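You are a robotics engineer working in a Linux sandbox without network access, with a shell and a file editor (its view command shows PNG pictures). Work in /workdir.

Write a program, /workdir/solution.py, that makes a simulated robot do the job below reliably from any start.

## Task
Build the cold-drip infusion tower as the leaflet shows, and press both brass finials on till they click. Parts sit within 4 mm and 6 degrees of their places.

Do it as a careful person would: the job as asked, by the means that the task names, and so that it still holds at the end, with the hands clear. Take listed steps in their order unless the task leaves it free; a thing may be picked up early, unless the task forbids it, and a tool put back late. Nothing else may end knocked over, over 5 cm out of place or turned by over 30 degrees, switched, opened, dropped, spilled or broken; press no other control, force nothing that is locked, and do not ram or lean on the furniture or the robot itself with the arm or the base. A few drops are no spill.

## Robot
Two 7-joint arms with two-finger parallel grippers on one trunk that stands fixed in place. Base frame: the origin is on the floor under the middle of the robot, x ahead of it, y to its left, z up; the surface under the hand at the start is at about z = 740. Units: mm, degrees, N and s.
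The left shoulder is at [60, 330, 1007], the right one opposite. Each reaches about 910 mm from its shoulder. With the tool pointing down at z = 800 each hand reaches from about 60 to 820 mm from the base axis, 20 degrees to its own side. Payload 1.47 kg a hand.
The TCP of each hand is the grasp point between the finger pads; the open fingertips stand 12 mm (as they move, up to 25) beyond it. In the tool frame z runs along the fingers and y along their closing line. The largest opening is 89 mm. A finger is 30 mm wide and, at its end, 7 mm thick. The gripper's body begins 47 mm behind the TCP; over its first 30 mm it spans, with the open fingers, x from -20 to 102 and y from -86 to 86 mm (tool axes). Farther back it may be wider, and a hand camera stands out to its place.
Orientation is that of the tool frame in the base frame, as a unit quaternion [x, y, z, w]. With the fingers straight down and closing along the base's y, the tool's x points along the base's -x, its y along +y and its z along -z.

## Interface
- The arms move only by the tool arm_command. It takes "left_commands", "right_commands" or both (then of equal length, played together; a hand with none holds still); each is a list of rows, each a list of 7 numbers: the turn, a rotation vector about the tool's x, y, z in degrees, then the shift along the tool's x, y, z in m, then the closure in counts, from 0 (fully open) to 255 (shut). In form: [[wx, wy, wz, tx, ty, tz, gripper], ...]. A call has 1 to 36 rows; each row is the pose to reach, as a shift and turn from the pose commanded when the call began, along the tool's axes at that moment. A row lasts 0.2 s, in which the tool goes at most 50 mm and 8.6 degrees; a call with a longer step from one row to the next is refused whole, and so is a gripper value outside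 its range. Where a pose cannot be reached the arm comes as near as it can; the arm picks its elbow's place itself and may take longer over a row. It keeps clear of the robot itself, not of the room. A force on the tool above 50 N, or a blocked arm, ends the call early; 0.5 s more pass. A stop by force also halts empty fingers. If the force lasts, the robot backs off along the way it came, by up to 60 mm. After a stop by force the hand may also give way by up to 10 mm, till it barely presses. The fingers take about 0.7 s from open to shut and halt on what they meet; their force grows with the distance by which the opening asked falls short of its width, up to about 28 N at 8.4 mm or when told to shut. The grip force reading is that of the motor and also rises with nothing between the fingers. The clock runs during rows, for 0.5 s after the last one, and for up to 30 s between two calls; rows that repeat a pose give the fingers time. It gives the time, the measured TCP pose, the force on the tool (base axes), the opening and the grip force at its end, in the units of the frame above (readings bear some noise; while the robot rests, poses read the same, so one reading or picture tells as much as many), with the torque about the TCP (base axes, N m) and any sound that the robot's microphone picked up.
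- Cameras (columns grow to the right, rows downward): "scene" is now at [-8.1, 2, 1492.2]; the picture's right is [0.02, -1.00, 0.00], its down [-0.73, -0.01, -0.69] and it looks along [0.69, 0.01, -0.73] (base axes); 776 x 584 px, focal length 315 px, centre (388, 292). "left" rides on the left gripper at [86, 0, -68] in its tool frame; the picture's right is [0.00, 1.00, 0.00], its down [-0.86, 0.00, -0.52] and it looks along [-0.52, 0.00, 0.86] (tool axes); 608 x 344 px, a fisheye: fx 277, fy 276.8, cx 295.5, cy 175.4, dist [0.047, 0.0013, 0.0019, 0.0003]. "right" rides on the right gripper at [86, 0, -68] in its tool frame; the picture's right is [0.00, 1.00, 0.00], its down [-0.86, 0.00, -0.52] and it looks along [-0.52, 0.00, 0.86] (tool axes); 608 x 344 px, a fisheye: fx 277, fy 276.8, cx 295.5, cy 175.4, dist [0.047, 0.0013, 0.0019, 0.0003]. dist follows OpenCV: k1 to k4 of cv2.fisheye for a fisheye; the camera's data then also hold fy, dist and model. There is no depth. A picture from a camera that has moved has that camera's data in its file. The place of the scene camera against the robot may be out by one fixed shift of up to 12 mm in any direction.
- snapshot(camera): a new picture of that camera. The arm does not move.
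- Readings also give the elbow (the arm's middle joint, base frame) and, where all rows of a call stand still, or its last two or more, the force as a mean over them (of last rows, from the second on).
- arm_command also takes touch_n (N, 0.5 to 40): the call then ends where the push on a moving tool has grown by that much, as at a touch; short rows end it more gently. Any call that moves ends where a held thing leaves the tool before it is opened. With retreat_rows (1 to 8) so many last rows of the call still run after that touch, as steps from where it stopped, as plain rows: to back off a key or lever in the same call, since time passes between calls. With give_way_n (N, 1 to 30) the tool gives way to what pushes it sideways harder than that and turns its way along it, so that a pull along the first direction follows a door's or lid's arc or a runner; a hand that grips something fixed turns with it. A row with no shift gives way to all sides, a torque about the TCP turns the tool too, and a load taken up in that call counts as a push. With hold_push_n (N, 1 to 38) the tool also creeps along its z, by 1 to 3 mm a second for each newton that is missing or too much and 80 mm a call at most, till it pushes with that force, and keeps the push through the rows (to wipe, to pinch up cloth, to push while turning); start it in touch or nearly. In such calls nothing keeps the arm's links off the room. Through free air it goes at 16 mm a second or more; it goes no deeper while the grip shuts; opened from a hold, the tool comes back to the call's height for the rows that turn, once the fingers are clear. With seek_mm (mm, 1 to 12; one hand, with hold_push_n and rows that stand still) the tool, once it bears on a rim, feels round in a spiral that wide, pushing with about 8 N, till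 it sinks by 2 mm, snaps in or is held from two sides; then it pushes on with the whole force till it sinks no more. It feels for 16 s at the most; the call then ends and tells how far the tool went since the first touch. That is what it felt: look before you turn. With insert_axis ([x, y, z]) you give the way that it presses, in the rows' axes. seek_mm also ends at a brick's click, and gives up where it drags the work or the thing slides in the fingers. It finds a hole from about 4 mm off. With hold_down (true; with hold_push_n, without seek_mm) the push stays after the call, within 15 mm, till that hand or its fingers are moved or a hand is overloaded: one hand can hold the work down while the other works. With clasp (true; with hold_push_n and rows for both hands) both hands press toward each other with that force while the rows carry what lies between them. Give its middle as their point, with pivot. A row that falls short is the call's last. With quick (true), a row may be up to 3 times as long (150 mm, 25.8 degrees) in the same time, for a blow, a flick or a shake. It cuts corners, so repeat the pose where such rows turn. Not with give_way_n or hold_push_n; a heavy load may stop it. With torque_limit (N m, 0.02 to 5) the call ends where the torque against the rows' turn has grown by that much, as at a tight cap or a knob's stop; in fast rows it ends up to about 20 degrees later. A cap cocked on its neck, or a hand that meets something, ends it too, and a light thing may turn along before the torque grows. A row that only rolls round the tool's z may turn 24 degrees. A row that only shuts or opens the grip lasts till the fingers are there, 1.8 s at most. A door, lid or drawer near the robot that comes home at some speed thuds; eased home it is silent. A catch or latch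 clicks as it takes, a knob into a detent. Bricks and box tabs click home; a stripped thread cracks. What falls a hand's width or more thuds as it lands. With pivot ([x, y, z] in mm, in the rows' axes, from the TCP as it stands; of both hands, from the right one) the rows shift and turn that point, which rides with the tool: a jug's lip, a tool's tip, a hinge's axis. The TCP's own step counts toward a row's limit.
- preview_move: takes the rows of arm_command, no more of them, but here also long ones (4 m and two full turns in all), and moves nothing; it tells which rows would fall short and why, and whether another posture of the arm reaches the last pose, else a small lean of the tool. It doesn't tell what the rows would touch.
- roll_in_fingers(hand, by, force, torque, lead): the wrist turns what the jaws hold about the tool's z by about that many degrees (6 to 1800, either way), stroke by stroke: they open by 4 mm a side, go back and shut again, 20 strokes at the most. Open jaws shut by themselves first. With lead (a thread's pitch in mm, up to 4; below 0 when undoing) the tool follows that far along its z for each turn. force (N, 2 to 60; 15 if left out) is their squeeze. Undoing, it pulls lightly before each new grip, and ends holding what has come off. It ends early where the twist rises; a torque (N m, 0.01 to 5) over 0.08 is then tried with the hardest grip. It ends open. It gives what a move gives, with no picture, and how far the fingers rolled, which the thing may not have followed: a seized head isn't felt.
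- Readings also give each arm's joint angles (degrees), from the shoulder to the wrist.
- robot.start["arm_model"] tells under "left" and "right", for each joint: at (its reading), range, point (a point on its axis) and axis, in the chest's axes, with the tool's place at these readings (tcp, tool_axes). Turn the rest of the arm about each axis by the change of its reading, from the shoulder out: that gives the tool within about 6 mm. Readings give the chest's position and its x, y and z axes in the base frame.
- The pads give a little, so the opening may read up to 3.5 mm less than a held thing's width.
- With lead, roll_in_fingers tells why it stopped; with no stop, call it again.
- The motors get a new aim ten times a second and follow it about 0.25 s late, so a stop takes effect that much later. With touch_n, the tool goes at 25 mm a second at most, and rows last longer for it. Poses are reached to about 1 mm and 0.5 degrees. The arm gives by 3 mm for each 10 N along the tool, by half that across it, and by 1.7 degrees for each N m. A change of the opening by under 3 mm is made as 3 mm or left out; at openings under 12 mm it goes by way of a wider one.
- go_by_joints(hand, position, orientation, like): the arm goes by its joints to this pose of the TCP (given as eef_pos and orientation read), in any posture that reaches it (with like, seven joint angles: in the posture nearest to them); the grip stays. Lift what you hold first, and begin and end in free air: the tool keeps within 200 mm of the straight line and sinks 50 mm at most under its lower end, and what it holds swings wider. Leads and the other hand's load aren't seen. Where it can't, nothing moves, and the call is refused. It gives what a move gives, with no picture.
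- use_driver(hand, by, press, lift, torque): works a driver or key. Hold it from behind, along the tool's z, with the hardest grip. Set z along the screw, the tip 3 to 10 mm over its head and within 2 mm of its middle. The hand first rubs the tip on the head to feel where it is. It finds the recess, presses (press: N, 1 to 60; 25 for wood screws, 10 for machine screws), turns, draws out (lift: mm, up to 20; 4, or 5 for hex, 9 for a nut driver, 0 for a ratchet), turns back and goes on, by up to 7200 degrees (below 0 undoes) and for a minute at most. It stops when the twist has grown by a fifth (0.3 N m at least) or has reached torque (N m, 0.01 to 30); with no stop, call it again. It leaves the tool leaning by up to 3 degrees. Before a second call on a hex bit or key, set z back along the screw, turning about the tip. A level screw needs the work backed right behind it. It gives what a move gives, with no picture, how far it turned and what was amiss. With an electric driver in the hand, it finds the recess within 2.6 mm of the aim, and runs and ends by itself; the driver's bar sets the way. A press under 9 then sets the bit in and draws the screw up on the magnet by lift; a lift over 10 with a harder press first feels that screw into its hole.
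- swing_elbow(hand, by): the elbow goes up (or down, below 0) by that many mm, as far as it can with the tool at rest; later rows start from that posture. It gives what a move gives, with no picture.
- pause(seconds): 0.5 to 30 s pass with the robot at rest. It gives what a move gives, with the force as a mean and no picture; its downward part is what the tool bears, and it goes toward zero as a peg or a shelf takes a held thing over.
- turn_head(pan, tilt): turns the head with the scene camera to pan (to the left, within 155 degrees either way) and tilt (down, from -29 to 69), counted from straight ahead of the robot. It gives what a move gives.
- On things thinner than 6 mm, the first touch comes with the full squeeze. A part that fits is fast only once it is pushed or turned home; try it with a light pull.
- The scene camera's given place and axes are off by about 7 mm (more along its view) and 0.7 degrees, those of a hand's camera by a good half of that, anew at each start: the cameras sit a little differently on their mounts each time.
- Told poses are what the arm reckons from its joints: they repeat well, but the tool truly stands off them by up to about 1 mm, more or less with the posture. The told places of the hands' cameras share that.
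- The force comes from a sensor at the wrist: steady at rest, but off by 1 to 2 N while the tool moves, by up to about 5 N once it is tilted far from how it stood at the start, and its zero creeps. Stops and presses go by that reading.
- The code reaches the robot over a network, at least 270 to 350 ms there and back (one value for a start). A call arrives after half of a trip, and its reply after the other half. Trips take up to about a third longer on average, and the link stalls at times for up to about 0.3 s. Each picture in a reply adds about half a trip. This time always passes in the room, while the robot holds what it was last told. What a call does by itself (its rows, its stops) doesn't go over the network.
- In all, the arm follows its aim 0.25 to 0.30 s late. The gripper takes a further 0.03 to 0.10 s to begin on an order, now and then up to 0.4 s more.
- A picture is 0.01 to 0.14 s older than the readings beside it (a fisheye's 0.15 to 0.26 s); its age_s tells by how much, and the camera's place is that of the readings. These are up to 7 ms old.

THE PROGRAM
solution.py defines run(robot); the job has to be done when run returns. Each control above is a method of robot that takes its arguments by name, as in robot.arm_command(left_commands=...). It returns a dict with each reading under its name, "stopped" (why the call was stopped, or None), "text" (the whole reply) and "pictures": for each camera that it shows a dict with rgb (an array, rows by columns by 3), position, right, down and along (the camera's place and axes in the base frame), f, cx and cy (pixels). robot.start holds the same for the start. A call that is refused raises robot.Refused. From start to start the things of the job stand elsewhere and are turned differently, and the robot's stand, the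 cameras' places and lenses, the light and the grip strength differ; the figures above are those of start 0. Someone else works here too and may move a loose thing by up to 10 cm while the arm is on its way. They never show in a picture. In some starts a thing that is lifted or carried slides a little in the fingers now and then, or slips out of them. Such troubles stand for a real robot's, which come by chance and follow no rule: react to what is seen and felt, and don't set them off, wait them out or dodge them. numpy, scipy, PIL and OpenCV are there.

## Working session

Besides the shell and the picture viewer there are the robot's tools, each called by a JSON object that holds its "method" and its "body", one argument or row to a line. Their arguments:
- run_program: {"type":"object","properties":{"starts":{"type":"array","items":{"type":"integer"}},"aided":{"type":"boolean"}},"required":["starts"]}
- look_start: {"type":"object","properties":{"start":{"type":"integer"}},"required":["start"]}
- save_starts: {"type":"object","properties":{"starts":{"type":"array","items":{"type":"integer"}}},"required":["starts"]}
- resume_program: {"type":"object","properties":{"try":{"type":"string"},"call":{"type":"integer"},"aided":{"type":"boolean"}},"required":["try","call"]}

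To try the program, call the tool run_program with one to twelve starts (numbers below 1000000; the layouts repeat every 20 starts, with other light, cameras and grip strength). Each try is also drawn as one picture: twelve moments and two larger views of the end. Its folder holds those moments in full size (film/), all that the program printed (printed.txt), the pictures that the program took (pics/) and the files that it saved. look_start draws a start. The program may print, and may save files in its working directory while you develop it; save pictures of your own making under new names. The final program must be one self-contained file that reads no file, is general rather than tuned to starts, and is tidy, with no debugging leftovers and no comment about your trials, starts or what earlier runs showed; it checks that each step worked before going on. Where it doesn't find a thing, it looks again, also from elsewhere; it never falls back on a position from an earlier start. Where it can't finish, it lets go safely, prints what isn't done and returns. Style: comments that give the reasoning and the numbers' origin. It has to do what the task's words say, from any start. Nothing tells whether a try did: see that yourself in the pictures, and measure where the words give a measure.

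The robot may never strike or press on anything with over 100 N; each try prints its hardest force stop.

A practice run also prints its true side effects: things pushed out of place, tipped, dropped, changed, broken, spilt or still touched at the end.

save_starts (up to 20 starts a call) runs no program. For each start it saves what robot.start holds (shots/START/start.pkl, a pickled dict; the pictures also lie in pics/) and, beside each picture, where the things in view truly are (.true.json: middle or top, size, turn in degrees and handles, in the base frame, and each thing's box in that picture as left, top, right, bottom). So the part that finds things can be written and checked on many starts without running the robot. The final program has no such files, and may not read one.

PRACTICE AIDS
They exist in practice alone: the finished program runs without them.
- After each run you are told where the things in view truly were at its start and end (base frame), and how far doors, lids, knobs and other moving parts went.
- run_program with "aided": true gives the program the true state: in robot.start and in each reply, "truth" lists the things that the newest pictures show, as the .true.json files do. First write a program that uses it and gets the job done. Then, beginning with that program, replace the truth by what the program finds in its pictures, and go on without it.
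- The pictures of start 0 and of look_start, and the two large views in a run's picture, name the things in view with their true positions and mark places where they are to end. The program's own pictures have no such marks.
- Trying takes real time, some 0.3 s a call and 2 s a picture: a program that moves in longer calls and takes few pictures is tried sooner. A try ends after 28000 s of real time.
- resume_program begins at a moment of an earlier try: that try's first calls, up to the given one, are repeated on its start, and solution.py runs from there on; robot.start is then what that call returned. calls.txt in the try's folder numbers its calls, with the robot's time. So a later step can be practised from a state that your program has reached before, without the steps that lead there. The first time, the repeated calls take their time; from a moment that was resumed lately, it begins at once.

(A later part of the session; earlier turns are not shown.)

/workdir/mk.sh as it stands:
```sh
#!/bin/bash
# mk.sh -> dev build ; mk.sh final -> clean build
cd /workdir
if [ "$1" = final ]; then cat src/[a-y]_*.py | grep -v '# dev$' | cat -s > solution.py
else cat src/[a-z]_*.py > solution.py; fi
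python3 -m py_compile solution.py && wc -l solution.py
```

{"method": "run_program", "body": {
  "starts": [320,321,322,323,324,325,326,327,328,329,330,331],
  "aided": true
}}

```text
start 320: the program ran to its end; ended at 1173 s after 506 calls; force stops 0; side effects: none; picture: runs/040_start320/film.png
truly, at the start (base frame, mm): tower base middle [564.0, -40.0, 753.0], turned -88.0 degrees; long post middle [679.0, 236.0, 832.0], turned -83.0 degrees; short post middle [690.0, 136.0, 801.0], turned -83.0 degrees; ring shelf middle [425.0, 235.0, 746.0], turned -80.0 degrees; long post middle [684.0, 186.0, 832.0], turned -83.0 degrees; short post middle [696.0, 87.0, 801.0], turned -83.0 degrees; ring shelf middle [568.0, 363.0, 746.0], turned -77.0 degrees; infusion chamber middle [685.0, -230.0, 808.0], turned -91.0 degrees; steel filter middle [581.0, -188.0, 783.0], turned -160.0 degrees; drip reservoir middle [706.0, -7.0, 784.0], turned -15.0 degrees; wooden lid middle [560.0, -276.0, 753.0], turned 81.0 degrees; catch flask middle [453.0, -246.0, 773.0], turned -146.0 degrees; brass finial middle [406.0, -27.0, 751.0], turned -162.0 degrees; brass finial middle [559.0, 136.0, 751.0], turned 170.0 degrees; post holder middle [687.0, 161.0, 753.0], turned -83.0 degrees; glassware holder middle [684.0, -275.0, 757.0], turned -91.0 degrees
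truly, at the end (base frame, mm): tower base middle [564.0, -40.0, 753.0], turned -88.0 degrees; long post middle [566.0, -103.0, 832.0], turned -73.0 degrees; short post middle [562.0, 25.0, 947.0], turned -36.0 degrees; ring shelf middle [564.0, -39.0, 894.0], turned -88.0 degrees; long post middle [562.0, 25.0, 832.0], turned -51.0 degrees; short post middle [566.0, -104.0, 947.0], turned -67.0 degrees; ring shelf middle [564.0, -39.0, 978.0], turned -88.0 degrees; infusion chamber middle [564.0, -39.0, 876.0], turned -75.0 degrees; steel filter middle [564.0, -39.0, 889.0], turned -174.0 degrees; drip reservoir middle [564.0, -40.0, 981.0], turned -118.0 degrees; wooden lid middle [560.0, -276.0, 753.0], turned 81.0 degrees; catch flask middle [563.0, -40.0, 790.0], turned -146.0 degrees; brass finial middle [562.0, 25.0, 1001.0], turned 49.0 degrees; brass finial middle [566.0, -104.0, 1001.0], turned 107.0 degrees
Trouble: the long post has slipped out of the fingers.
Trouble: the drip reservoir is not where it was seen.
Trouble: the drip reservoir is not where it was seen.
Trouble: practice: let the drip reservoir fall.
Trouble: none, practice part is in
Not done: wooden lid.
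Traceback (most recent call last):
  File "solution.py", line 2118, in run
    _run(log)
    ~~~~^^^^^
  File "solution.py", line 2046, in run
    builder.build()
    ~~~~~~~~~~~~~^^
  File "solution.py", line 2020, in build
    self.work_on(seat)
    ~~~~~~~~~~~~^^^^^^
  File "solution.py", line 2005, in work_on
    self.place(plan.arm, plan.goal)
    ~~~~~~~~~~^^^^^^^^^^^^^^^^^^^^^
  File "solution.py", line 2145, in place
    print('Trouble: none, practice part is in'); raise ZeroDivisionError
                                                 ^^^^^^^^^^^^^^^^^^^^^^^
ZeroDivisionError

calls 506 cpu 338

start 321: the program ran to its end; ended at 719 s after 329 calls; force stops 0; side effects: none; picture: runs/040_start321/film.png
truly, at the start (base frame, mm): tower base middle [577.0, -7.0, 753.0], turned -85.0 degrees; long post middle [678.0, 357.0, 832.0], turned -91.0 degrees; short post middle [676.0, 257.0, 801.0], turned -91.0 degrees; ring shelf middle [420.0, 287.0, 746.0], turned 93.0 degrees; long post middle [677.0, 307.0, 832.0], turned -91.0 degrees; short post middle [675.0, 207.0, 801.0], turned -91.0 degrees; ring shelf middle [559.0, 216.0, 746.0], turned -96.0 degrees; infusion chamber middle [653.0, -180.0, 808.0], turned -128.0 degrees; steel filter middle [374.0, 117.0, 783.0], turned -6.0 degrees; drip reservoir middle [778.0, -306.0, 785.0], turned -159.0 degrees; wooden lid middle [427.0, -2.0, 753.0], turned -67.0 degrees; catch flask middle [441.0, -285.0, 773.0], turned 145.0 degrees; brass finial middle [443.0, 110.0, 751.0], turned 0.0 degrees; brass finial middle [682.0, 36.0, 751.0], turned 19.0 degrees; glassware holder middle [626.0, -215.0, 757.0], turned -128.0 degrees; post holder middle [677.0, 282.0, 753.0], turned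 -91.0 degrees
truly, at the end (base frame, mm): tower base middle [577.0, -7.0, 753.0], turned -85.0 degrees; long post middle [582.0, -71.0, 832.0], turned -131.0 degrees; short post middle [572.0, 57.0, 947.0], turned -41.0 degrees; ring shelf middle [577.0, -7.0, 978.0], turned 94.0 degrees; long post middle [572.0, 57.0, 832.0], turned -41.0 degrees; short post middle [582.0, -71.0, 947.0], turned -117.0 degrees; ring shelf middle [577.0, -7.0, 894.0], turned -85.0 degrees; infusion chamber middle [577.0, -8.0, 876.0], turned -109.0 degrees; steel filter middle [578.0, -8.0, 889.0], turned -17.0 degrees; drip reservoir middle [578.0, -8.0, 981.0], turned -23.0 degrees; wooden lid middle [427.0, -2.0, 753.0], turned -67.0 degrees; catch flask middle [577.0, -7.0, 790.0], turned -180.0 degrees; brass finial middle [572.0, 57.0, 1001.0], turned -25.0 degrees; brass finial middle [582.0, -71.0, 1001.0], turned 124.0 degrees
Trouble: practice: let the drip reservoir fall.
Trouble: none, practice part is in
Not done: wooden lid.
Traceback (most recent call last):
  File "solution.py", line 2118, in run
    _run(log)
    ~~~~^^^^^
  File "solution.py", line 2046, in run
    builder.build()
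    ~~~~~~~~~~~~~^^
  File "solution.py", line 2020, in build
    self.work_on(seat)
    ~~~~~~~~~~~~^^^^^^
  File "solution.py", line 2005, in work_on
    self.place(plan.arm, plan.goal)
    ~~~~~~~~~~^^^^^^^^^^^^^^^^^^^^^
  File "solution.py", line 2145, in place
    print('Trouble: none, practice part is in'); raise ZeroDivisionError
                                                 ^^^^^^^^^^^^^^^^^^^^^^^
ZeroDivisionError

calls 329 cpu 133

start 322: the program ran to its end; ended at 476 s after 218 calls; force stops 0; side effects: none; picture: runs/040_start322/film.png
truly, at the start (base frame, mm): tower base middle [502.0, -28.0, 753.0], turned 99.0 degrees; long post middle [629.0, 336.0, 832.0], turned -98.0 degrees; short post middle [614.0, 237.0, 801.0], turned -98.0 degrees; ring shelf middle [359.0, 211.0, 746.0], turned -89.0 degrees; long post middle [621.0, 287.0, 832.0], turned -98.0 degrees; short post middle [607.0, 188.0, 801.0], turned -98.0 degrees; ring shelf middle [518.0, 181.0, 746.0], turned -90.0 degrees; infusion chamber middle [618.0, -240.0, 808.0], turned -90.0 degrees; steel filter middle [510.0, -259.0, 783.0], turned 5.0 degrees; drip reservoir middle [728.0, -337.0, 784.0], turned -14.0 degrees; wooden lid middle [478.0, -350.0, 753.0], turned 136.0 degrees; catch flask middle [430.0, -226.0, 773.0], turned 84.0 degrees; brass finial middle [375.0, -304.0, 751.0], turned 157.0 degrees; brass finial middle [390.0, 60.0, 751.0], turned -39.0 degrees; glassware holder middle [618.0, -285.0, 757.0], turned -90.0 degrees; post holder middle [618.0, 262.0, 753.0], turned -98.0 degrees
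truly, at the end (base frame, mm): tower base middle [502.0, -28.0, 753.0], turned 99.0 degrees; long post middle [492.0, 35.0, 833.0], turned 165.0 degrees; short post middle [492.0, 35.0, 948.0], turned -119.0 degrees; ring shelf middle [502.0, -28.0, 894.0], turned -81.0 degrees; long post middle [512.0, -91.0, 833.0], turned -149.0 degrees; short post middle [513.0, -91.0, 948.0], turned 31.0 degrees; ring shelf middle [518.0, 181.0, 746.0], turned -90.0 degrees; infusion chamber middle [502.0, -28.0, 876.0], turned -66.0 degrees; steel filter middle [502.0, -28.0, 889.0], turned 29.0 degrees; drip reservoir middle [728.0, -337.0, 784.0], turned -14.0 degrees; wooden lid middle [478.0, -350.0, 753.0], turned 136.0 degrees; catch flask middle [503.0, -29.0, 790.0], turned 63.0 degrees; brass finial middle [375.0, -304.0, 751.0], turned 157.0 degrees; brass finial middle [390.0, 60.0, 751.0], turned -39.0 degrees
Trouble: practice: let the short post fall.
Trouble: none, practice part is in
Not done: ring shelf, finial, finial, drip reservoir, wooden lid.
Traceback (most recent call last):
  File "solution.py", line 2118, in run
    _run(log)
    ~~~~^^^^^
  File "solution.py", line 2046, in run
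    builder.build()
    ~~~~~~~~~~~~~^^
  File "solution.py", line 2020, in build
    self.work_on(seat)
    ~~~~~~~~~~~~^^^^^^
  File "solution.py", line 2005, in work_on
    self.place(plan.arm, plan.goal)
    ~~~~~~~~~~^^^^^^^^^^^^^^^^^^^^^
  File "solution.py", line 2145, in place
    print('Trouble: none, practice part is in'); raise ZeroDivisionError
                                                 ^^^^^^^^^^^^^^^^^^^^^^^
ZeroDivisionError

calls 218 cpu 93

start 323: the program ran to its end; ended at 405 s after 185 calls; force stops 0; side effects: none; picture: runs/040_start323/film.png
truly, at the start (base frame, mm): tower base middle [557.0, 48.0, 753.0], turned 179.0 degrees; long post middle [688.0, 309.0, 832.0], turned -98.0 degrees; short post middle [674.0, 210.0, 801.0], turned -98.0 degrees; ring shelf middle [429.0, 329.0, 746.0], turned -93.0 degrees; long post middle [681.0, 259.0, 832.0], turned -98.0 degrees; short post middle [666.0, 160.0, 801.0], turned -98.0 degrees; ring shelf middle [621.0, 447.0, 746.0], turned -55.0 degrees; infusion chamber middle [608.0, -133.0, 808.0], turned -86.0 degrees; steel filter middle [701.0, 66.0, 783.0], turned 77.0 degrees; drip reservoir middle [855.0, -89.0, 784.0], turned -127.0 degrees; wooden lid middle [417.0, -221.0, 753.0], turned 116.0 degrees; catch flask middle [482.0, -119.0, 773.0], turned 161.0 degrees; brass finial middle [401.0, 102.0, 751.0], turned -77.0 degrees; brass finial middle [395.0, -64.0, 751.0], turned -10.0 degrees; glassware holder middle [611.0, -177.0, 757.0], turned -86.0 degrees; post holder middle [677.0, 235.0, 753.0], turned -98.0 degrees
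truly, at the end (base frame, mm): tower base middle [557.0, 48.0, 753.0], turned 179.0 degrees; long post middle [621.0, 47.0, 832.0], turned 167.0 degrees; short post middle [674.0, 210.0, 801.0], turned -98.0 degrees; ring shelf middle [429.0, 329.0, 746.0], turned -93.0 degrees; long post middle [493.0, 49.0, 832.0], turned -114.0 degrees; short post middle [666.0, 160.0, 801.0], turned -98.0 degrees; ring shelf middle [557.0, 47.0, 894.0], turned 179.0 degrees; infusion chamber middle [557.0, 47.0, 876.0], turned -71.0 degrees; steel filter middle [557.0, 47.0, 889.0], turned 65.0 degrees; drip reservoir middle [855.0, -89.0, 784.0], turned -127.0 degrees; wooden lid middle [417.0, -221.0, 753.0], turned 116.0 degrees; catch flask middle [557.0, 48.0, 790.0], turned -155.0 degrees; brass finial middle [401.0, 102.0, 751.0], turned -77.0 degrees; brass finial middle [395.0, -64.0, 751.0], turned -10.0 degrees
Trouble: practice: let the steel filter fall.
Trouble: none, practice part is in
Not done: short post, short post, ring shelf, finial, finial, drip reservoir, wooden lid.
Traceback (most recent call last):
  File "solution.py", line 2118, in run
    _run(log)
    ~~~~^^^^^
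  File "solution.py", line 2046, in run
    builder.build()
    ~~~~~~~~~~~~~^^
  File "solution.py", line 2020, in build
    self.work_on(seat)
    ~~~~~~~~~~~~^^^^^^
  File "solution.py", line 2005, in work_on
    self.place(plan.arm, plan.goal)
    ~~~~~~~~~~^^^^^^^^^^^^^^^^^^^^^
  File "solution.py", line 2145, in place
    print('Trouble: none, practice part is in'); raise ZeroDivisionError
                                                 ^^^^^^^^^^^^^^^^^^^^^^^
ZeroDivisionError

calls 185 cpu 83

start 324: the program ran to its end; ended at 625 s after 294 calls; force stops 0; side effects: none; picture: runs/040_start324/film.png
truly, at the start (base frame, mm): tower base middle [587.0, 76.0, 753.0], turned -160.0 degrees; long post middle [641.0, 418.0, 832.0], turned -96.0 degrees; short post middle [631.0, 319.0, 801.0], turned -96.0 degrees; ring shelf middle [397.0, 242.0, 746.0], turned -80.0 degrees; long post middle [636.0, 368.0, 832.0], turned -96.0 degrees; short post middle [626.0, 269.0, 801.0], turned -96.0 degrees; ring shelf middle [507.0, 300.0, 746.0], turned -92.0 degrees; infusion chamber middle [614.0, -153.0, 808.0], turned -90.0 degrees; steel filter middle [397.0, -282.0, 783.0], turned 39.0 degrees; drip reservoir middle [812.0, -166.0, 784.0], turned 35.0 degrees; wooden lid middle [478.0, -125.0, 753.0], turned -130.0 degrees; catch flask middle [479.0, -258.0, 773.0], turned -180.0 degrees; brass finial middle [338.0, -31.0, 751.0], turned 74.0 degrees; brass finial middle [400.0, -169.0, 751.0], turned 179.0 degrees; post holder middle [634.0, 344.0, 753.0], turned -96.0 degrees; glassware holder middle [614.0, -198.0, 757.0], turned -90.0 degrees
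truly, at the end (base frame, mm): tower base middle [587.0, 76.0, 753.0], turned -160.0 degrees; long post middle [647.0, 98.0, 832.0], turned 180.0 degrees; short post middle [526.0, 53.0, 947.0], turned -120.0 degrees; ring shelf middle [586.0, 76.0, 894.0], turned -160.0 degrees; long post middle [527.0, 54.0, 832.0], turned -120.0 degrees; short post middle [647.0, 98.0, 947.0], turned -39.0 degrees; ring shelf middle [587.0, 76.0, 978.0], turned 20.0 degrees; infusion chamber middle [587.0, 76.0, 876.0], turned -55.0 degrees; steel filter middle [586.0, 75.0, 889.0], turned 75.0 degrees; drip reservoir middle [812.0, -166.0, 784.0], turned 35.0 degrees; wooden lid middle [478.0, -125.0, 753.0], turned -130.0 degrees; catch flask middle [587.0, 75.0, 790.0], turned -176.0 degrees; brass finial middle [647.0, 98.0, 1001.0], turned 34.0 degrees; brass finial middle [527.0, 54.0, 1002.0], turned -159.0 degrees
Trouble: practice: let the finial fall.
Trouble: none, practice part is in
Not done: finial (not clicked), drip reservoir, wooden lid.
Traceback (most recent call last):
  File "solution.py", line 2118, in run
    _run(log)
    ~~~~^^^^^
  File "solution.py", line 2046, in run
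    builder.build()
    ~~~~~~~~~~~~~^^
  File "solution.py", line 2020, in build
    self.work_on(seat)
    ~~~~~~~~~~~~^^^^^^
  File "solution.py", line 2005, in work_on
    self.place(plan.arm, plan.goal)
    ~~~~~~~~~~^^^^^^^^^^^^^^^^^^^^^
  File "solution.py", line 2145, in place
    print('Trouble: none, practice part is in'); raise ZeroDivisionError
                                                 ^^^^^^^^^^^^^^^^^^^^^^^
ZeroDivisionError

calls 294 cpu 104

start 325: the program ran to its end; ended at 735 s after 352 calls; force stops 0; side effects: none; picture: runs/040_start325/film.png
truly, at the start (base frame, mm): tower base middle [484.0, -26.0, 753.0], turned -91.0 degrees; long post middle [554.0, 266.0, 832.0], turned -101.0 degrees; short post middle [536.0, 168.0, 801.0], turned -101.0 degrees; ring shelf middle [382.0, 268.0, 746.0], turned 116.0 degrees; long post middle [545.0, 217.0, 832.0], turned -101.0 degrees; short post middle [527.0, 119.0, 801.0], turned -101.0 degrees; ring shelf middle [334.0, 10.0, 746.0], turned 85.0 degrees; infusion chamber middle [554.0, -203.0, 808.0], turned -77.0 degrees; steel filter middle [347.0, -139.0, 783.0], turned -41.0 degrees; drip reservoir middle [342.0, -252.0, 784.0], turned -107.0 degrees; wooden lid middle [384.0, -371.0, 753.0], turned -11.0 degrees; catch flask middle [550.0, -435.0, 773.0], turned -158.0 degrees; brass finial middle [462.0, -191.0, 751.0], turned 124.0 degrees; brass finial middle [588.0, -102.0, 751.0], turned -28.0 degrees; glassware holder middle [564.0, -246.0, 757.0], turned -77.0 degrees; post holder middle [540.0, 192.0, 753.0], turned -101.0 degrees
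truly, at the end (base frame, mm): tower base middle [484.0, -26.0, 753.0], turned -91.0 degrees; long post middle [485.0, 38.0, 832.0], turned 169.0 degrees; short post middle [485.0, 38.0, 947.0], turned -116.0 degrees; ring shelf middle [485.0, -25.0, 978.0], turned 89.0 degrees; long post middle [483.0, -90.0, 833.0], turned -131.0 degrees; short post middle [483.0, -89.0, 947.0], turned -161.0 degrees; ring shelf middle [484.0, -26.0, 894.0], turned 89.0 degrees; infusion chamber middle [484.0, -26.0, 876.0], turned -62.0 degrees; steel filter middle [484.0, -25.0, 889.0], turned -12.0 degrees; drip reservoir middle [485.0, -25.0, 981.0], turned -78.0 degrees; wooden lid middle [486.0, -25.0, 1032.0], turned 37.0 degrees; catch flask middle [485.0, -25.0, 790.0], turned -114.0 degrees; brass finial middle [485.0, 38.0, 1001.0], turned 75.0 degrees; brass finial middle [483.0, -89.0, 1001.0], turned -137.0 degrees
Trouble: practice: let the wooden lid fall.
Trouble: none, practice part is in
The tower is built.
Traceback (most recent call last):
  File "solution.py", line 2118, in run
    _run(log)
    ~~~~^^^^^
  File "solution.py", line 2046, in run
    builder.build()
    ~~~~~~~~~~~~~^^
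  File "solution.py", line 2020, in build
    self.work_on(seat)
    ~~~~~~~~~~~~^^^^^^
  File "solution.py", line 2005, in work_on
    self.place(plan.arm, plan.goal)
    ~~~~~~~~~~^^^^^^^^^^^^^^^^^^^^^
  File "solution.py", line 2145, in place
    print('Trouble: none, practice part is in'); raise ZeroDivisionError
                                                 ^^^^^^^^^^^^^^^^^^^^^^^
ZeroDivisionError

calls 352 cpu 187

start 326: the program ran to its end; ended at 756 s after 323 calls; force stops 0; side effects: none; picture: runs/040_start326/film.png
truly, at the start (base frame, mm): tower base middle [594.0, 10.0, 753.0], turned -92.0 degrees; long post middle [748.0, 384.0, 832.0], turned -90.0 degrees; short post middle [748.0, 284.0, 801.0], turned -90.0 degrees; ring shelf middle [483.0, 368.0, 746.0], turned 117.0 degrees; long post middle [748.0, 334.0, 832.0], turned -90.0 degrees; short post middle [748.0, 234.0, 801.0], turned -90.0 degrees; ring shelf middle [660.0, 276.0, 746.0], turned 89.0 degrees; infusion chamber middle [695.0, -197.0, 808.0], turned -80.0 degrees; steel filter middle [538.0, 185.0, 783.0], turned -160.0 degrees; drip reservoir middle [769.0, 76.0, 784.0], turned -50.0 degrees; wooden lid middle [485.0, -307.0, 753.0], turned 42.0 degrees; catch flask middle [507.0, -182.0, 773.0], turned 178.0 degrees; brass finial middle [461.0, -99.0, 751.0], turned 97.0 degrees; brass finial middle [608.0, -134.0, 751.0], turned 46.0 degrees; post holder middle [748.0, 309.0, 753.0], turned -90.0 degrees; glassware holder middle [702.0, -241.0, 757.0], turned -80.0 degrees
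truly, at the end (base frame, mm): tower base middle [594.0, 10.0, 753.0], turned -92.0 degrees; long post middle [591.0, -54.0, 832.0], turned -137.0 degrees; short post middle [748.0, 284.0, 801.0], turned -90.0 degrees; ring shelf middle [595.0, 10.0, 894.0], turned 88.0 degrees; long post middle [596.0, 74.0, 832.0], turned -47.0 degrees; short post middle [748.0, 234.0, 801.0], turned -90.0 degrees; ring shelf middle [660.0, 276.0, 746.0], turned 89.0 degrees; infusion chamber middle [595.0, 9.0, 876.0], turned -134.0 degrees; steel filter middle [538.0, 185.0, 783.0], turned -160.0 degrees; drip reservoir middle [769.0, 76.0, 784.0], turned -50.0 degrees; wooden lid middle [485.0, -307.0, 753.0], turned 42.0 degrees; catch flask middle [594.0, 10.0, 790.0], turned 176.0 degrees; brass finial middle [461.0, -99.0, 751.0], turned 97.0 degrees; brass finial middle [608.0, -134.0, 751.0], turned 46.0 degrees
Trouble: practice: let the infusion chamber fall.
Trouble: no infusion chamber is to be seen.
Trouble: something is in the way of the infusion chamber.
Trouble: none, practice part is in
Not done: steel filter, short post, short post, ring shelf, finial, finial, drip reservoir, wooden lid.
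Traceback (most recent call last):
  File "solution.py", line 2118, in run
    _run(log)
    ~~~~^^^^^
  File "solution.py", line 2046, in run
    builder.build()
    ~~~~~~~~~~~~~^^
  File "solution.py", line 2020, in build
    self.work_on(seat)
    ~~~~~~~~~~~~^^^^^^
  File "solution.py", line 2005, in work_on
    self.place(plan.arm, plan.goal)
    ~~~~~~~~~~^^^^^^^^^^^^^^^^^^^^^
  File "solution.py", line 2145, in place
    print('Trouble: none, practice part is in'); raise ZeroDivisionError
                                                 ^^^^^^^^^^^^^^^^^^^^^^^
ZeroDivisionError

calls 323 cpu 305

start 327: the program ran to its end; ended at 680 s after 322 calls; force stops 0; side effects: none; picture: runs/040_start327/film.png
truly, at the start (base frame, mm): tower base middle [688.0, -40.0, 753.0], turned -5.0 degrees; long post middle [763.0, 233.0, 832.0], turned -102.0 degrees; short post middle [743.0, 135.0, 801.0], turned -102.0 degrees; ring shelf middle [549.0, 130.0, 746.0], turned 95.0 degrees; long post middle [753.0, 184.0, 832.0], turned -102.0 degrees; short post middle [733.0, 86.0, 801.0], turned -102.0 degrees; ring shelf middle [573.0, 356.0, 746.0], turned 70.0 degrees; infusion chamber middle [701.0, -298.0, 808.0], turned -96.0 degrees; steel filter middle [462.0, -11.0, 783.0], turned 2.0 degrees; drip reservoir middle [807.0, -402.0, 785.0], turned -69.0 degrees; wooden lid middle [533.0, -374.0, 753.0], turned 62.0 degrees; catch flask middle [533.0, -268.0, 773.0], turned 159.0 degrees; brass finial middle [686.0, -179.0, 751.0], turned -100.0 degrees; brass finial middle [476.0, -134.0, 751.0], turned -90.0 degrees; post holder middle [748.0, 159.0, 753.0], turned -102.0 degrees; glassware holder middle [696.0, -343.0, 757.0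], turned -96.0 degrees
truly, at the end (base frame, mm): tower base middle [688.0, -40.0, 753.0], turned -5.0 degrees; long post middle [752.0, -46.0, 832.0], turned -121.0 degrees; short post middle [625.0, -35.0, 947.0], turned -62.0 degrees; ring shelf middle [688.0, -40.0, 894.0], turned -5.0 degrees; long post middle [624.0, -35.0, 832.0], turned -62.0 degrees; short post middle [751.0, -46.0, 947.0], turned -94.0 degrees; ring shelf middle [688.0, -41.0, 978.0], turned -5.0 degrees; infusion chamber middle [688.0, -40.0, 876.0], turned -76.0 degrees; steel filter middle [687.0, -40.0, 889.0], turned -19.0 degrees; drip reservoir middle [687.0, -41.0, 981.0], turned -44.0 degrees; wooden lid middle [687.0, -41.0, 1032.0], turned 35.0 degrees; catch flask middle [689.0, -40.0, 790.0], turned 139.0 degrees; brass finial middle [751.0, -46.0, 1001.0], turned 175.0 degrees; brass finial middle [625.0, -35.0, 1001.0], turned -5.0 degrees
Trouble: practice: let the wooden lid fall.
Trouble: none, practice part is in
The tower is built.
Traceback (most recent call last):
  File "solution.py", line 2118, in run
    _run(log)
    ~~~~^^^^^
  File "solution.py", line 2046, in run
    builder.build()
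    ~~~~~~~~~~~~~^^
  File "solution.py", line 2020, in build
    self.work_on(seat)
    ~~~~~~~~~~~~^^^^^^
  File "solution.py", line 2005, in work_on
    self.place(plan.arm, plan.goal)
    ~~~~~~~~~~^^^^^^^^^^^^^^^^^^^^^
  File "solution.py", line 2145, in place
    print('Trouble: none, practice part is in'); raise ZeroDivisionError
                                                 ^^^^^^^^^^^^^^^^^^^^^^^
ZeroDivisionError

calls 322 cpu 87

start 328: the program ran to its end; ended at 1077 s after 438 calls; force stops 0; side effects: tw filter on the floor; picture: runs/040_start328/film.png
truly, at the start (base frame, mm): tower base middle [496.0, 31.0, 753.0], turned 2.0 degrees; long post middle [623.0, 287.0, 832.0], turned -73.0 degrees; short post middle [651.0, 192.0, 801.0], turned -73.0 degrees; ring shelf middle [384.0, 197.0, 746.0], turned 97.0 degrees; long post middle [637.0, 239.0, 832.0], turned -73.0 degrees; short post middle [666.0, 144.0, 801.0], turned -73.0 degrees; ring shelf middle [515.0, 193.0, 746.0], turned -85.0 degrees; infusion chamber middle [650.0, -226.0, 808.0], turned -86.0 degrees; steel filter middle [420.0, -417.0, 783.0], turned 109.0 degrees; drip reservoir middle [405.0, -222.0, 785.0], turned 130.0 degrees; wooden lid middle [660.0, -1.0, 753.0], turned 30.0 degrees; catch flask middle [494.0, -154.0, 773.0], turned -4.0 degrees; brass finial middle [358.0, -24.0, 751.0], turned 81.0 degrees; brass finial middle [409.0, -128.0, 751.0], turned -154.0 degrees; post holder middle [644.0, 216.0, 753.0], turned -73.0 degrees; glassware holder middle [653.0, -271.0, 757.0], turned -86.0 degrees
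truly, at the end (base frame, mm): tower base middle [496.0, 31.0, 753.0], turned 2.0 degrees; long post middle [433.0, 29.0, 833.0], turned -120.0 degrees; short post middle [651.0, 192.0, 801.0], turned -73.0 degrees; ring shelf middle [497.0, 31.0, 894.0], turned 1.0 degrees; long post middle [560.0, 33.0, 832.0], turned -44.0 degrees; short post middle [666.0, 144.0, 801.0], turned -73.0 degrees; ring shelf middle [515.0, 193.0, 746.0], turned -85.0 degrees; infusion chamber middle [497.0, 31.0, 876.0], turned -53.0 degrees; drip reservoir middle [405.0, -222.0, 785.0], turned 130.0 degrees; wooden lid middle [660.0, -1.0, 753.0], turned 30.0 degrees; catch flask middle [496.0, 31.0, 790.0], turned -32.0 degrees; brass finial middle [358.0, -24.0, 751.0], turned 81.0 degrees; brass finial middle [409.0, -128.0, 751.0], turned -154.0 degrees
Trouble: practice: let the steel filter fall.
Trouble: no steel filter is to be seen.
Trouble: no steel filter is to be seen.
Trouble: no steel filter is to be seen.
Trouble: no steel filter is to be seen.
Trouble: no steel filter is to be seen.
Not done: steel filter, short post, short post, ring shelf, finial, finial, drip reservoir, wooden lid.
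calls 438 cpu 416

start 329: the program ran to its end; ended at 291 s after 126 calls; force stops 0; side effects: none; picture: runs/040_start329/film.png
truly, at the start (base frame, mm): tower base middle [487.0, -15.0, 753.0], turned 147.0 degrees; long post middle [601.0, 279.0, 832.0], turned -96.0 degrees; short post middle [591.0, 180.0, 801.0], turned -96.0 degrees; ring shelf middle [406.0, 204.0, 746.0], turned -42.0 degrees; long post middle [596.0, 230.0, 832.0], turned -96.0 degrees; short post middle [585.0, 130.0, 801.0], turned -96.0 degrees; ring shelf middle [394.0, 402.0, 746.0], turned 155.0 degrees; infusion chamber middle [600.0, -232.0, 808.0], turned -100.0 degrees; steel filter middle [383.0, -320.0, 783.0], turned 91.0 degrees; drip reservoir middle [708.0, -304.0, 784.0], turned 27.0 degrees; wooden lid middle [460.0, -220.0, 753.0], turned -18.0 degrees; catch flask middle [459.0, -444.0, 773.0], turned -115.0 degrees; brass finial middle [296.0, 2.0, 751.0], turned -131.0 degrees; brass finial middle [288.0, -173.0, 751.0], turned 51.0 degrees; glassware holder middle [592.0, -277.0, 757.0], turned -100.0 degrees; post holder middle [593.0, 205.0, 753.0], turned -96.0 degrees
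truly, at the end (base frame, mm): tower base middle [487.0, -15.0, 753.0], turned 147.0 degrees; long post middle [433.0, 20.0, 832.0], turned -129.0 degrees; short post middle [590.0, 180.0, 801.0], turned -96.0 degrees; ring shelf middle [406.0, 204.0, 746.0], turned -42.0 degrees; long post middle [540.0, -50.0, 832.0], turned -99.0 degrees; short post middle [585.0, 130.0, 801.0], turned -96.0 degrees; ring shelf middle [394.0, 402.0, 746.0], turned 155.0 degrees; infusion chamber middle [600.0, -232.0, 808.0], turned -100.0 degrees; steel filter middle [383.0, -320.0, 783.0], turned 91.0 degrees; drip reservoir middle [708.0, -304.0, 784.0], turned 27.0 degrees; wooden lid middle [460.0, -220.0, 753.0], turned -18.0 degrees; catch flask middle [487.0, -14.0, 790.0], turned -28.0 degrees; brass finial middle [296.0, 2.0, 751.0], turned -131.0 degrees; brass finial middle [288.0, -173.0, 751.0], turned 51.0 degrees
Trouble: practice: let the long post fall.
Trouble: none, practice part is in
Not done: ring shelf, infusion chamber, steel filter, short post, short post, ring shelf, finial, finial, drip reservoir, wooden lid.
Traceback (most recent call last):
  File "solution.py", line 2118, in run
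    _run(log)
    ~~~~^^^^^
  File "solution.py", line 2046, in run
    builder.build()
    ~~~~~~~~~~~~~^^
  File "solution.py", line 2020, in build
    self.work_on(seat)
    ~~~~~~~~~~~~^^^^^^
  File "solution.py", line 2005, in work_on
    self.place(plan.arm, plan.goal)
    ~~~~~~~~~~^^^^^^^^^^^^^^^^^^^^^
  File "solution.py", line 2145, in place
    print('Trouble: none, practice part is in'); raise ZeroDivisionError
                                                 ^^^^^^^^^^^^^^^^^^^^^^^
ZeroDivisionError

calls 126 cpu 124

start 330: the program ran to its end; ended at 799 s after 362 calls; force stops 0; side effects: none; picture: runs/040_start330/film.png
truly, at the start (base frame, mm): tower base middle [439.0, 17.0, 753.0], turned -85.0 degrees; long post middle [551.0, 360.0, 832.0], turned -85.0 degrees; short post middle [561.0, 261.0, 801.0], turned -85.0 degrees; ring shelf middle [267.0, 330.0, 746.0], turned 115.0 degrees; long post middle [556.0, 311.0, 832.0], turned -85.0 degrees; short post middle [565.0, 211.0, 801.0], turned -85.0 degrees; ring shelf middle [434.0, 430.0, 746.0], turned -111.0 degrees; infusion chamber middle [518.0, -140.0, 808.0], turned -90.0 degrees; steel filter middle [543.0, -347.0, 783.0], turned -101.0 degrees; drip reservoir middle [668.0, -264.0, 785.0], turned 16.0 degrees; wooden lid middle [337.0, -214.0, 753.0], turned -93.0 degrees; catch flask middle [299.0, 65.0, 773.0], turned 85.0 degrees; brass finial middle [473.0, 200.0, 751.0], turned -22.0 degrees; brass finial middle [552.0, -2.0, 751.0], turned -87.0 degrees; glassware holder middle [518.0, -185.0, 757.0], turned -90.0 degrees; infusion tower leaflet middle [764.0, 38.0, 873.0], turned -94.0 degrees
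truly, at the end (base frame, mm): tower base middle [439.0, 17.0, 753.0], turned -85.0 degrees; long post middle [445.0, -47.0, 832.0], turned -119.0 degrees; short post middle [434.0, 81.0, 947.0], turned -50.0 degrees; ring shelf middle [440.0, 17.0, 978.0], turned -85.0 degrees; long post middle [434.0, 81.0, 832.0], turned -49.0 degrees; short post middle [445.0, -47.0, 947.0], turned -111.0 degrees; ring shelf middle [439.0, 17.0, 894.0], turned 95.0 degrees; infusion chamber middle [440.0, 17.0, 876.0], turned -82.0 degrees; steel filter middle [439.0, 16.0, 889.0], turned -70.0 degrees; drip reservoir middle [439.0, 17.0, 981.0], turned 51.0 degrees; wooden lid middle [440.0, 16.0, 1032.0], turned -61.0 degrees; catch flask middle [440.0, 17.0, 790.0], turned 45.0 degrees; brass finial middle [434.0, 81.0, 1001.0], turned -41.0 degrees; brass finial middle [445.0, -47.0, 1001.0], turned 94.0 degrees
Trouble: practice: let the wooden lid fall.
Trouble: none, practice part is in
The tower is built.
Traceback (most recent call last):
  File "solution.py", line 2118, in run
    _run(log)
    ~~~~^^^^^
  File "solution.py", line 2046, in run
    builder.build()
    ~~~~~~~~~~~~~^^
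  File "solution.py", line 2020, in build
    self.work_on(seat)
    ~~~~~~~~~~~~^^^^^^
  File "solution.py", line 2005, in work_on
    self.place(plan.arm, plan.goal)
    ~~~~~~~~~~^^^^^^^^^^^^^^^^^^^^^
  File "solution.py", line 2145, in place
    print('Trouble: none, practice part is in'); raise ZeroDivisionError
                                                 ^^^^^^^^^^^^^^^^^^^^^^^
ZeroDivisionError

calls 362 cpu 129

start 331: the program ran to its end; ended at 654 s after 301 calls; force stops 0; side effects: none; picture: runs/040_start331/film.png
truly, at the start (base frame, mm): tower base middle [535.0, 132.0, 753.0], turned -177.0 degrees; long post middle [704.0, 401.0, 832.0], turned -84.0 degrees; short post middle [715.0, 301.0, 801.0], turned -84.0 degrees; ring shelf middle [428.0, 369.0, 746.0], turned -98.0 degrees; long post middle [710.0, 351.0, 832.0], turned -84.0 degrees; short post middle [720.0, 252.0, 801.0], turned -84.0 degrees; ring shelf middle [577.0, 306.0, 746.0], turned -110.0 degrees; infusion chamber middle [664.0, -89.0, 808.0], turned -94.0 degrees; steel filter middle [381.0, 4.0, 783.0], turned -82.0 degrees; drip reservoir middle [676.0, -324.0, 784.0], turned -67.0 degrees; wooden lid middle [396.0, -121.0, 753.0], turned -136.0 degrees; catch flask middle [539.0, -147.0, 773.0], turned 94.0 degrees; brass finial middle [509.0, -25.0, 751.0], turned 61.0 degrees; brass finial middle [481.0, 240.0, 751.0], turned -165.0 degrees; glassware holder middle [661.0, -134.0, 757.0], turned -94.0 degrees; peach concentrate bottle middle [548.0, -450.0, 784.0], turned -87.0 degrees
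truly, at the end (base frame, mm): tower base middle [535.0, 132.0, 753.0], turned -177.0 degrees; long post middle [471.0, 128.0, 833.0], turned -110.0 degrees; short post middle [599.0, 136.0, 947.0], turned -50.0 degrees; ring shelf middle [535.0, 132.0, 978.0], turned -177.0 degrees; long post middle [599.0, 136.0, 833.0], turned -51.0 degrees; short post middle [472.0, 128.0, 948.0], turned -156.0 degrees; ring shelf middle [535.0, 132.0, 894.0], turned -177.0 degrees; infusion chamber middle [535.0, 133.0, 876.0], turned -76.0 degrees; steel filter middle [534.0, 133.0, 889.0], turned -48.0 degrees; drip reservoir middle [676.0, -324.0, 784.0], turned -67.0 degrees; wooden lid middle [396.0, -121.0, 753.0], turned -136.0 degrees; catch flask middle [535.0, 132.0, 790.0], turned 113.0 degrees; brass finial middle [599.0, 136.0, 1001.0], turned -161.0 degrees; brass finial middle [472.0, 128.0, 1002.0], turned 80.0 degrees
Trouble: practice: let the finial fall.
Trouble: none, practice part is in
Not done: finial (not clicked), drip reservoir, wooden lid.
Traceback (most recent call last):
  File "solution.py", line 2118, in run
    _run(log)
    ~~~~^^^^^
  File "solution.py", line 2046, in run
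    builder.build()
    ~~~~~~~~~~~~~^^
  File "solution.py", line 2020, in build
    self.work_on(seat)
    ~~~~~~~~~~~~^^^^^^
  File "solution.py", line 2005, in work_on
    self.place(plan.arm, plan.goal)
    ~~~~~~~~~~^^^^^^^^^^^^^^^^^^^^^
  File "solution.py", line 2145, in place
    print('Trouble: none, practice part is in'); raise ZeroDivisionError
                                                 ^^^^^^^^^^^^^^^^^^^^^^^
ZeroDivisionError

calls 301 cpu 122
```

```bash
cd /workdir; rm -f drop.txt; rm -rf v/drop_*; ./mk.sh final; grep -n "survey drip\|PICK drip\|Trouble\|SHOVE\|SPOT\|  look" runs/040_start320/dev.txt | tail -32 | cut -c1-190; echo; grep -n "survey infusion\|PICK infusion\|Trouble\|SHOVE\|SPOT\|  look\|  near" runs/040_start326/dev.txt | tail -22 | cut -c1-190
```

```text
1946 solution.py
93:   look 0.79 moved [1.9 0.2 0. ] False err[ 0.2 -0.3  0. ] lean 0.0/0 dyaw -0.6
108:   look 0.59 moved [0.8 0.9 0. ] False err[0.1 0.3 0. ] lean 0.2/0
122:   look 0.71 moved [ 0.5  0.1 -0. ] False err[-0.5 -0.2  0. ] lean 0.7/0
136:   look 0.65 moved [ 0.4  0.6 -0. ] False err[-0.7 -0.1  0.5] lean 0.1/0
152:   look 0.62 moved [ 0.1  0.5 -0. ] False err[-1.   0.2  0.5] lean 0.7/0
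168:   look 0.79 moved [ 1.2  0.7 -0. ] False err[-0.3  0.2 -0. ] lean 0.0/0 dyaw 0.3
184:   look 0.8 moved [ 1.   0.5 -0.6] False err[ 0.3  0.6 -0.1] lean 88.1/89
207:   look 0.82 moved [-0.3 -0.6 -0.4] False err[-1.   0.5 -0.2] lean 88.1/89
229:PICK drip reservoir right 190.0 [-0. 90.] 72 71.0 [-48. -16.  10. 159.  20.  29. -54.] call 310
230:   look 0.07 moved [-1.  -7.2 -0.1] False err[-378.6 -535.6  -14.6] lean 84.6/0 (old)
231:Trouble: the drip reservoir is not where it was seen.
244:  survey drip reservoir 0.35 [0.35, 0.35, 0.34] 119 err[ -20.6 -610.1  -14.9] lean 76.9/0 (old)
245:PICK drip reservoir right 157.0 [-0. 90.] 72 71.0 [-33.  44.  10.  78.  -2.  46. -25.] call 345
246:   look 0.12 moved [ 1.2 -1.4 -0.2] False err[ -19.5 -611.5  -15. ] lean 81.8/0 (old)
247:Trouble: the drip reservoir is not where it was seen.
276:  survey drip reservoir 0.78 [0.78, 0.35, 0.35] 120 err[-1.3 -0.5  0.8] lean 75.1/74
277:SPOT inf inf [[  0.    0.    1. ]
279:SHOVE drip reservoir inf 593.0 ('left', array([-13.7, -26.7,  -0. ])) call 421
280:   look 0.51 moved [-0.  1.  0.] False err[-1.3  0.6  0.9] lean 73.8/74
281:   look 0.56 moved [18.1 24.7  0.2] False err[-0.9  0.5  1.1] lean 76.7/77
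282:SPOT inf inf [[  0.    0.    1. ]
284:SHOVE drip reservoir inf 182.0 ('left', array([-12.2, -27.4,  -0. ])) call 433
285:   look 0.51 moved [0.  0.6 0.3] False err[-0.9  1.2  1.4] lean 76.6/77
286:   look 0.51 moved [-1.8 -4.3 -1. ] False err[-0.8  0.5  1.4] lean 79.2/79
287:PICK drip reservoir left 254.0 [-30.  70.] 76 61.0 [13. 40. 10. 92. 20. 22. 59.] call 444
288:   look 0.5 moved [ 0.1  0.  -0.3] False err[-0.7  0.5  1.1] lean 79.0/79
292:Trouble: practice: let the drip reservoir fall.
306:  survey drip reservoir 0.75 [0.75, 0.43, 0.25] 119 err[-1.8 -1.  -0.2] lean 76.4/77
307:PICK drip reservoir left 245.0 [-30.  60.] 76 61.0 [11. 42. 10. 86. 32. 34. 40.] call 488
308:   look 0.42 moved [1.  1.  0.9] False err[-0.8  0.1  0.6] lean 76.5/77
319:Trouble: none, practice part is in
335:    print('Trouble: none, practice part is in'); raise ZeroDivisionError

73:   near 0.6 moved [-0.4 -0.   0. ] err[-0.6 -0.1  0. ] lean 0.2/0 False
76:Trouble: practice: let the infusion chamber fall.
90:Trouble: no infusion chamber is to be seen.
104:  survey infusion chamber 0.35 [0.35, 0.35, 0.34] 199 err[-355.5 -367.9  -39.2] lean 87.6/0 (old)
118:  survey infusion chamber 1.04 [1.04, 0.3, 0.26] 112 err[ 0.3 -0.4 -0.3] lean 85.7/86
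119:SPOT inf 170.61278705112719 [[  0.9   0.5   0.1]
121:PICK infusion chamber right 151.0 [  0. 120.] 88 72.0 [  2.  49.  10.  83. -31.  17.  29.] call 210
122:   look 0.48 moved [-3.1 -0.9  0.7] False err[-2.8 -1.3  0.4] lean 93.7/86
123:   near 0.3 moved [2.4 1.8 0.2] err[-0.4  0.5  0.6] lean 90.3/86 True
124:Trouble: something is in the way of the infusion chamber.
138:  survey infusion chamber 0.44 [0.44, 0.44, 0.35] 195 err[-343.6 -308.1  -39.3] lean 88.2/0 (old)
152:  survey infusion chamber 0.96 [0.96, 0.96, 0.51] 199 err[ 0.4 -0.1 -0.9] lean 85.3/86
153:SPOT inf 191.8219157848816 [[ -0.9   0.5   0.1]
155:SHOVE infusion chamber inf inf ('left', array([-29.9,  -2.3,  -0. ])) call 286
156:PICK infusion chamber right 172.0 [ 15. 100.] 35 62.0 [-1. 49. 10. 72. 10. 44. -5.] call 286
157:   look 0.44 moved [-0.2 -0.2  0.1] False err[ 0.2 -0.3 -0.8] lean 86.4/86
158:   near 0.52 moved [-0.2  0.   0.5] err[-0.  -0.3 -0.4] lean 85.8/86 False
167:PICK infusion chamber left 168.0 [-0. 85.] 88 72.0 [-15.   2.  10. 137.  -0.  41. 144.] call 303
168:   look 0.42 moved [ 0.6  0.6 -0.2] False err[1.2 0.2 0.3] lean 85.8/85
169:   near 0.45 moved [-0.4  0.2  0.4] err[0.8 0.5 0.7] lean 85.4/85 False
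180:Trouble: none, practice part is in
196:    print('Trouble: none, practice part is in'); raise ZeroDivisionError
```

```bash
cd /workdir; cat moves.py | head -30; python3 moves.py runs/040_start320 2>&1 | head -24 | cut -c1-220; sed -n 28,62p runs/040_start320/dev.txt | cut -c1-170
```

```text
import pickle,sys,numpy as np
for d in sys.argv[1:]:
    st,calls=pickle.load(open(d+'/log.pkl','rb')); print('==',d)
    known={}
    for t in st.get('truth') or []: known.setdefault(t['name'],[]).append(t)
    last=st
    for i,(n,kw,o) in enumerate(calls):
        if isinstance(o,str): print(i+1,o); continue
        if n!='snapshot': last=o
        ev=[l for l in o['text'].split('\n') if l.startswith('heard') or 'left the tool' in l or 'limit' in l]
        if ev: print(i+1,n,ev,[np.round(last[h+'_eef_pos']) for h in ('left','right')])
        for t in o.get('truth') or []:
            L=known.setdefault(t['name'],[]); c=np.array(t['centre'])
            hand=min(np.linalg.norm(c-last[h+'_eef_pos']) for h in ('left','right'))
            if not L or min(np.linalg.norm(c-k['centre']) for k in L)>2.5:
                if hand>90 and i>30: print('  ',i+1,t['name'],t['centre'],t['tilt'],t['yaw'],'hand',round(hand))
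                L.append(t)
== runs/040_start320
74 go_by_joints ['stopped (left hand): the held thing left the tool; the commanded pose is now the measured one'] [array([ 594.,   37., 1044.]), array([ 177., -334., 1223.])]
   74 long post [699.0, -22.0, 751.0] 90 -139.0 hand 316
   74 drip reservoir [742.0, 18.0, 771.0] 51 -18.0 hand 310
   75 long post [704.0, -17.0, 751.0] 90 -139.0 hand 774
   75 drip reservoir [740.0, 34.0, 769.0] 74 -24.0 hand 782
276 arm_command ['heard: snap'] [array([ 562.,   25., 1042.]), array([ 177., -332., 1223.])]
308 arm_command ['heard: snap'] [array([ 177.,  332., 1223.]), array([ 566., -104., 1041.])]
   312 raspberry concentrate bottle [458.0, -640.0, 784.0] 0 -83.0 hand 166
   347 concentrates sign [647.0, -595.0, 766.0] 0 -90.0 hand 94
   428 infusion tower leaflet [870.0, -9.0, 873.0] 0 -93.0 hand 179
   429 drip reservoir [744.0, 32.0, 769.0] 77 -20.0 hand 95
   456 drip reservoir [710.0, -12.0, 769.0] 77 -21.0 hand 106
   look 0.75 moved [-0.3  0.3 -0. ] False err[-0.7 -0.1  0.5] lean 0.3/0
   near 0.74 moved [0.2 0.4 0. ] err[-0.5  0.3  0.5] lean 0.1/0 False
   grip 21.6 [-0.5 -0.3 -0.2  0.1  0.2 -0.4]
   held 0.77 [ 0.7  0.1 -0.  -0.2 -0.2 -0.3] before err[-1.4  0.1  0.5] lean 0.4/0 after err[-0.8  0.7  0.8] lean 0.4/0
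PLACE 16.0 300 [23. 19. 10. 99. -3. 62.  5.] call 55
    route left 2 short [0.0, 0.0] ends [24.5 21. ] tried 11
   held 0.84 [ 0.   0.2  0.   0.1  0.2 -0.8] before err[-0.9  0.2 -0.1] lean 0.2/0 after err[-0.8 -0.   0.6] lean 0.1/0
   base 0.79 err[-0.6  0.6 -0. ] lean 0.0/0 dyaw -0.1
   on base 0.79 err[-0.6  0.6  0.1] lean 0.0/0 dyaw -0.1
   vessel catch flask 0.57
   over (0, 0) [ 0.1 -1.   0.5] 
   down 1.1 True [-0.2 -0.1  0.7] 21.6 []
   set long post 0.85 [ 0.   0.1 -0.   0.4  0.4 -0.3] err[-1.2  1.   0.2] lean 0.1/0
PICK long post left 32.0 [345   0] 131 42.0 [ 2. 32. 10. 77. -5. 72. -3.] call 63
    route left 2 short [0.0, 0.0] ends [19.9 19.7] tried 21
   look 0.82 moved [-0.4  0.6 -0. ] False err[-1.6 -0.   0.5] lean 0.2/0
   near 0.83 moved [-0.2 -0.   0. ] err[-1.8 -0.   0.5] lean 0.3/0 False
   grip 21.6 [ 0.1 -0.3  0.1 -0.2 -0.4 -0.4]
   held 0.83 [-0.2 -0.1  0.   0.1 -0.4 -0.3] before err[-1.5 -0.1  0. ] lean 0.3/0 after err[-1.5  0.1  0.3] lean 0.3/0
PLACE 16.0 240 [34. 36. 10. 74. -6. 71.  1.] call 73
    route left 2 short [0.0, 0.0] ends [25.  11.8] tried 31
Trouble: the long post has slipped out of the fingers.
    route left 2 short [0.0, 0.0] ends [25.  11.3] tried 35
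  base [np.float64(0.6785265885928481), np.float64(0.7179411787260125)] err[-1.3 -0.1 -0. ] lean 0.0/0 dyaw -0.3
   base 0.75 err[-1.4 -0.3 -0. ] lean 0.0/0 dyaw -0.3
   set long post 0.68 [ 0.3  0.2 -3.3 -0.3 -0.  -0.1] err[-0.9 -0.3  0.4] lean 0.4/0
  survey ring shelf 2.65 [2.65, 2.6, 0.34] 16 err[-1.7 -0.6  0. ] lean 0.0/0 dyaw -0.3
  survey ring shelf 2.6 [2.65, 2.6, 0.34] 16 err[-1.5 -0.5 -0. ] lean 0.0/0 dyaw 0.3
  survey long post 1.61 [1.61, 1.33, 0.3] 32 err[-0.9 -0.6 -0.2] lean 90.6/90
  survey short post 1.58 [1.58, 1.54, 0.34] 48 err[-1.1 -0.3  0.5] lean 0.1/0
  survey short post 1.54 [1.58, 1.54, 0.34] 48 err[-1.  -0.8  0.5] lean 0.2/0
  survey wooden lid 2.16 [2.16, 1.08, 0.4] 64 err[-1.4  0.1  0.6] lean 0.1/0
  survey finial 1.7 [1.7, 1.7, 1.7] 80 err[-0.7  0.1  0.5] lean 88.9/89
  survey finial 1.7 [1.7, 1.7, 1.7] 80 err[-1.7 -1.   0.3] lean 88.9/89
  survey steel filter 1.33 [1.33, 0.18, 0.14] 96 err[-0.9 -0.4  0. ] lean 0.1/0
```

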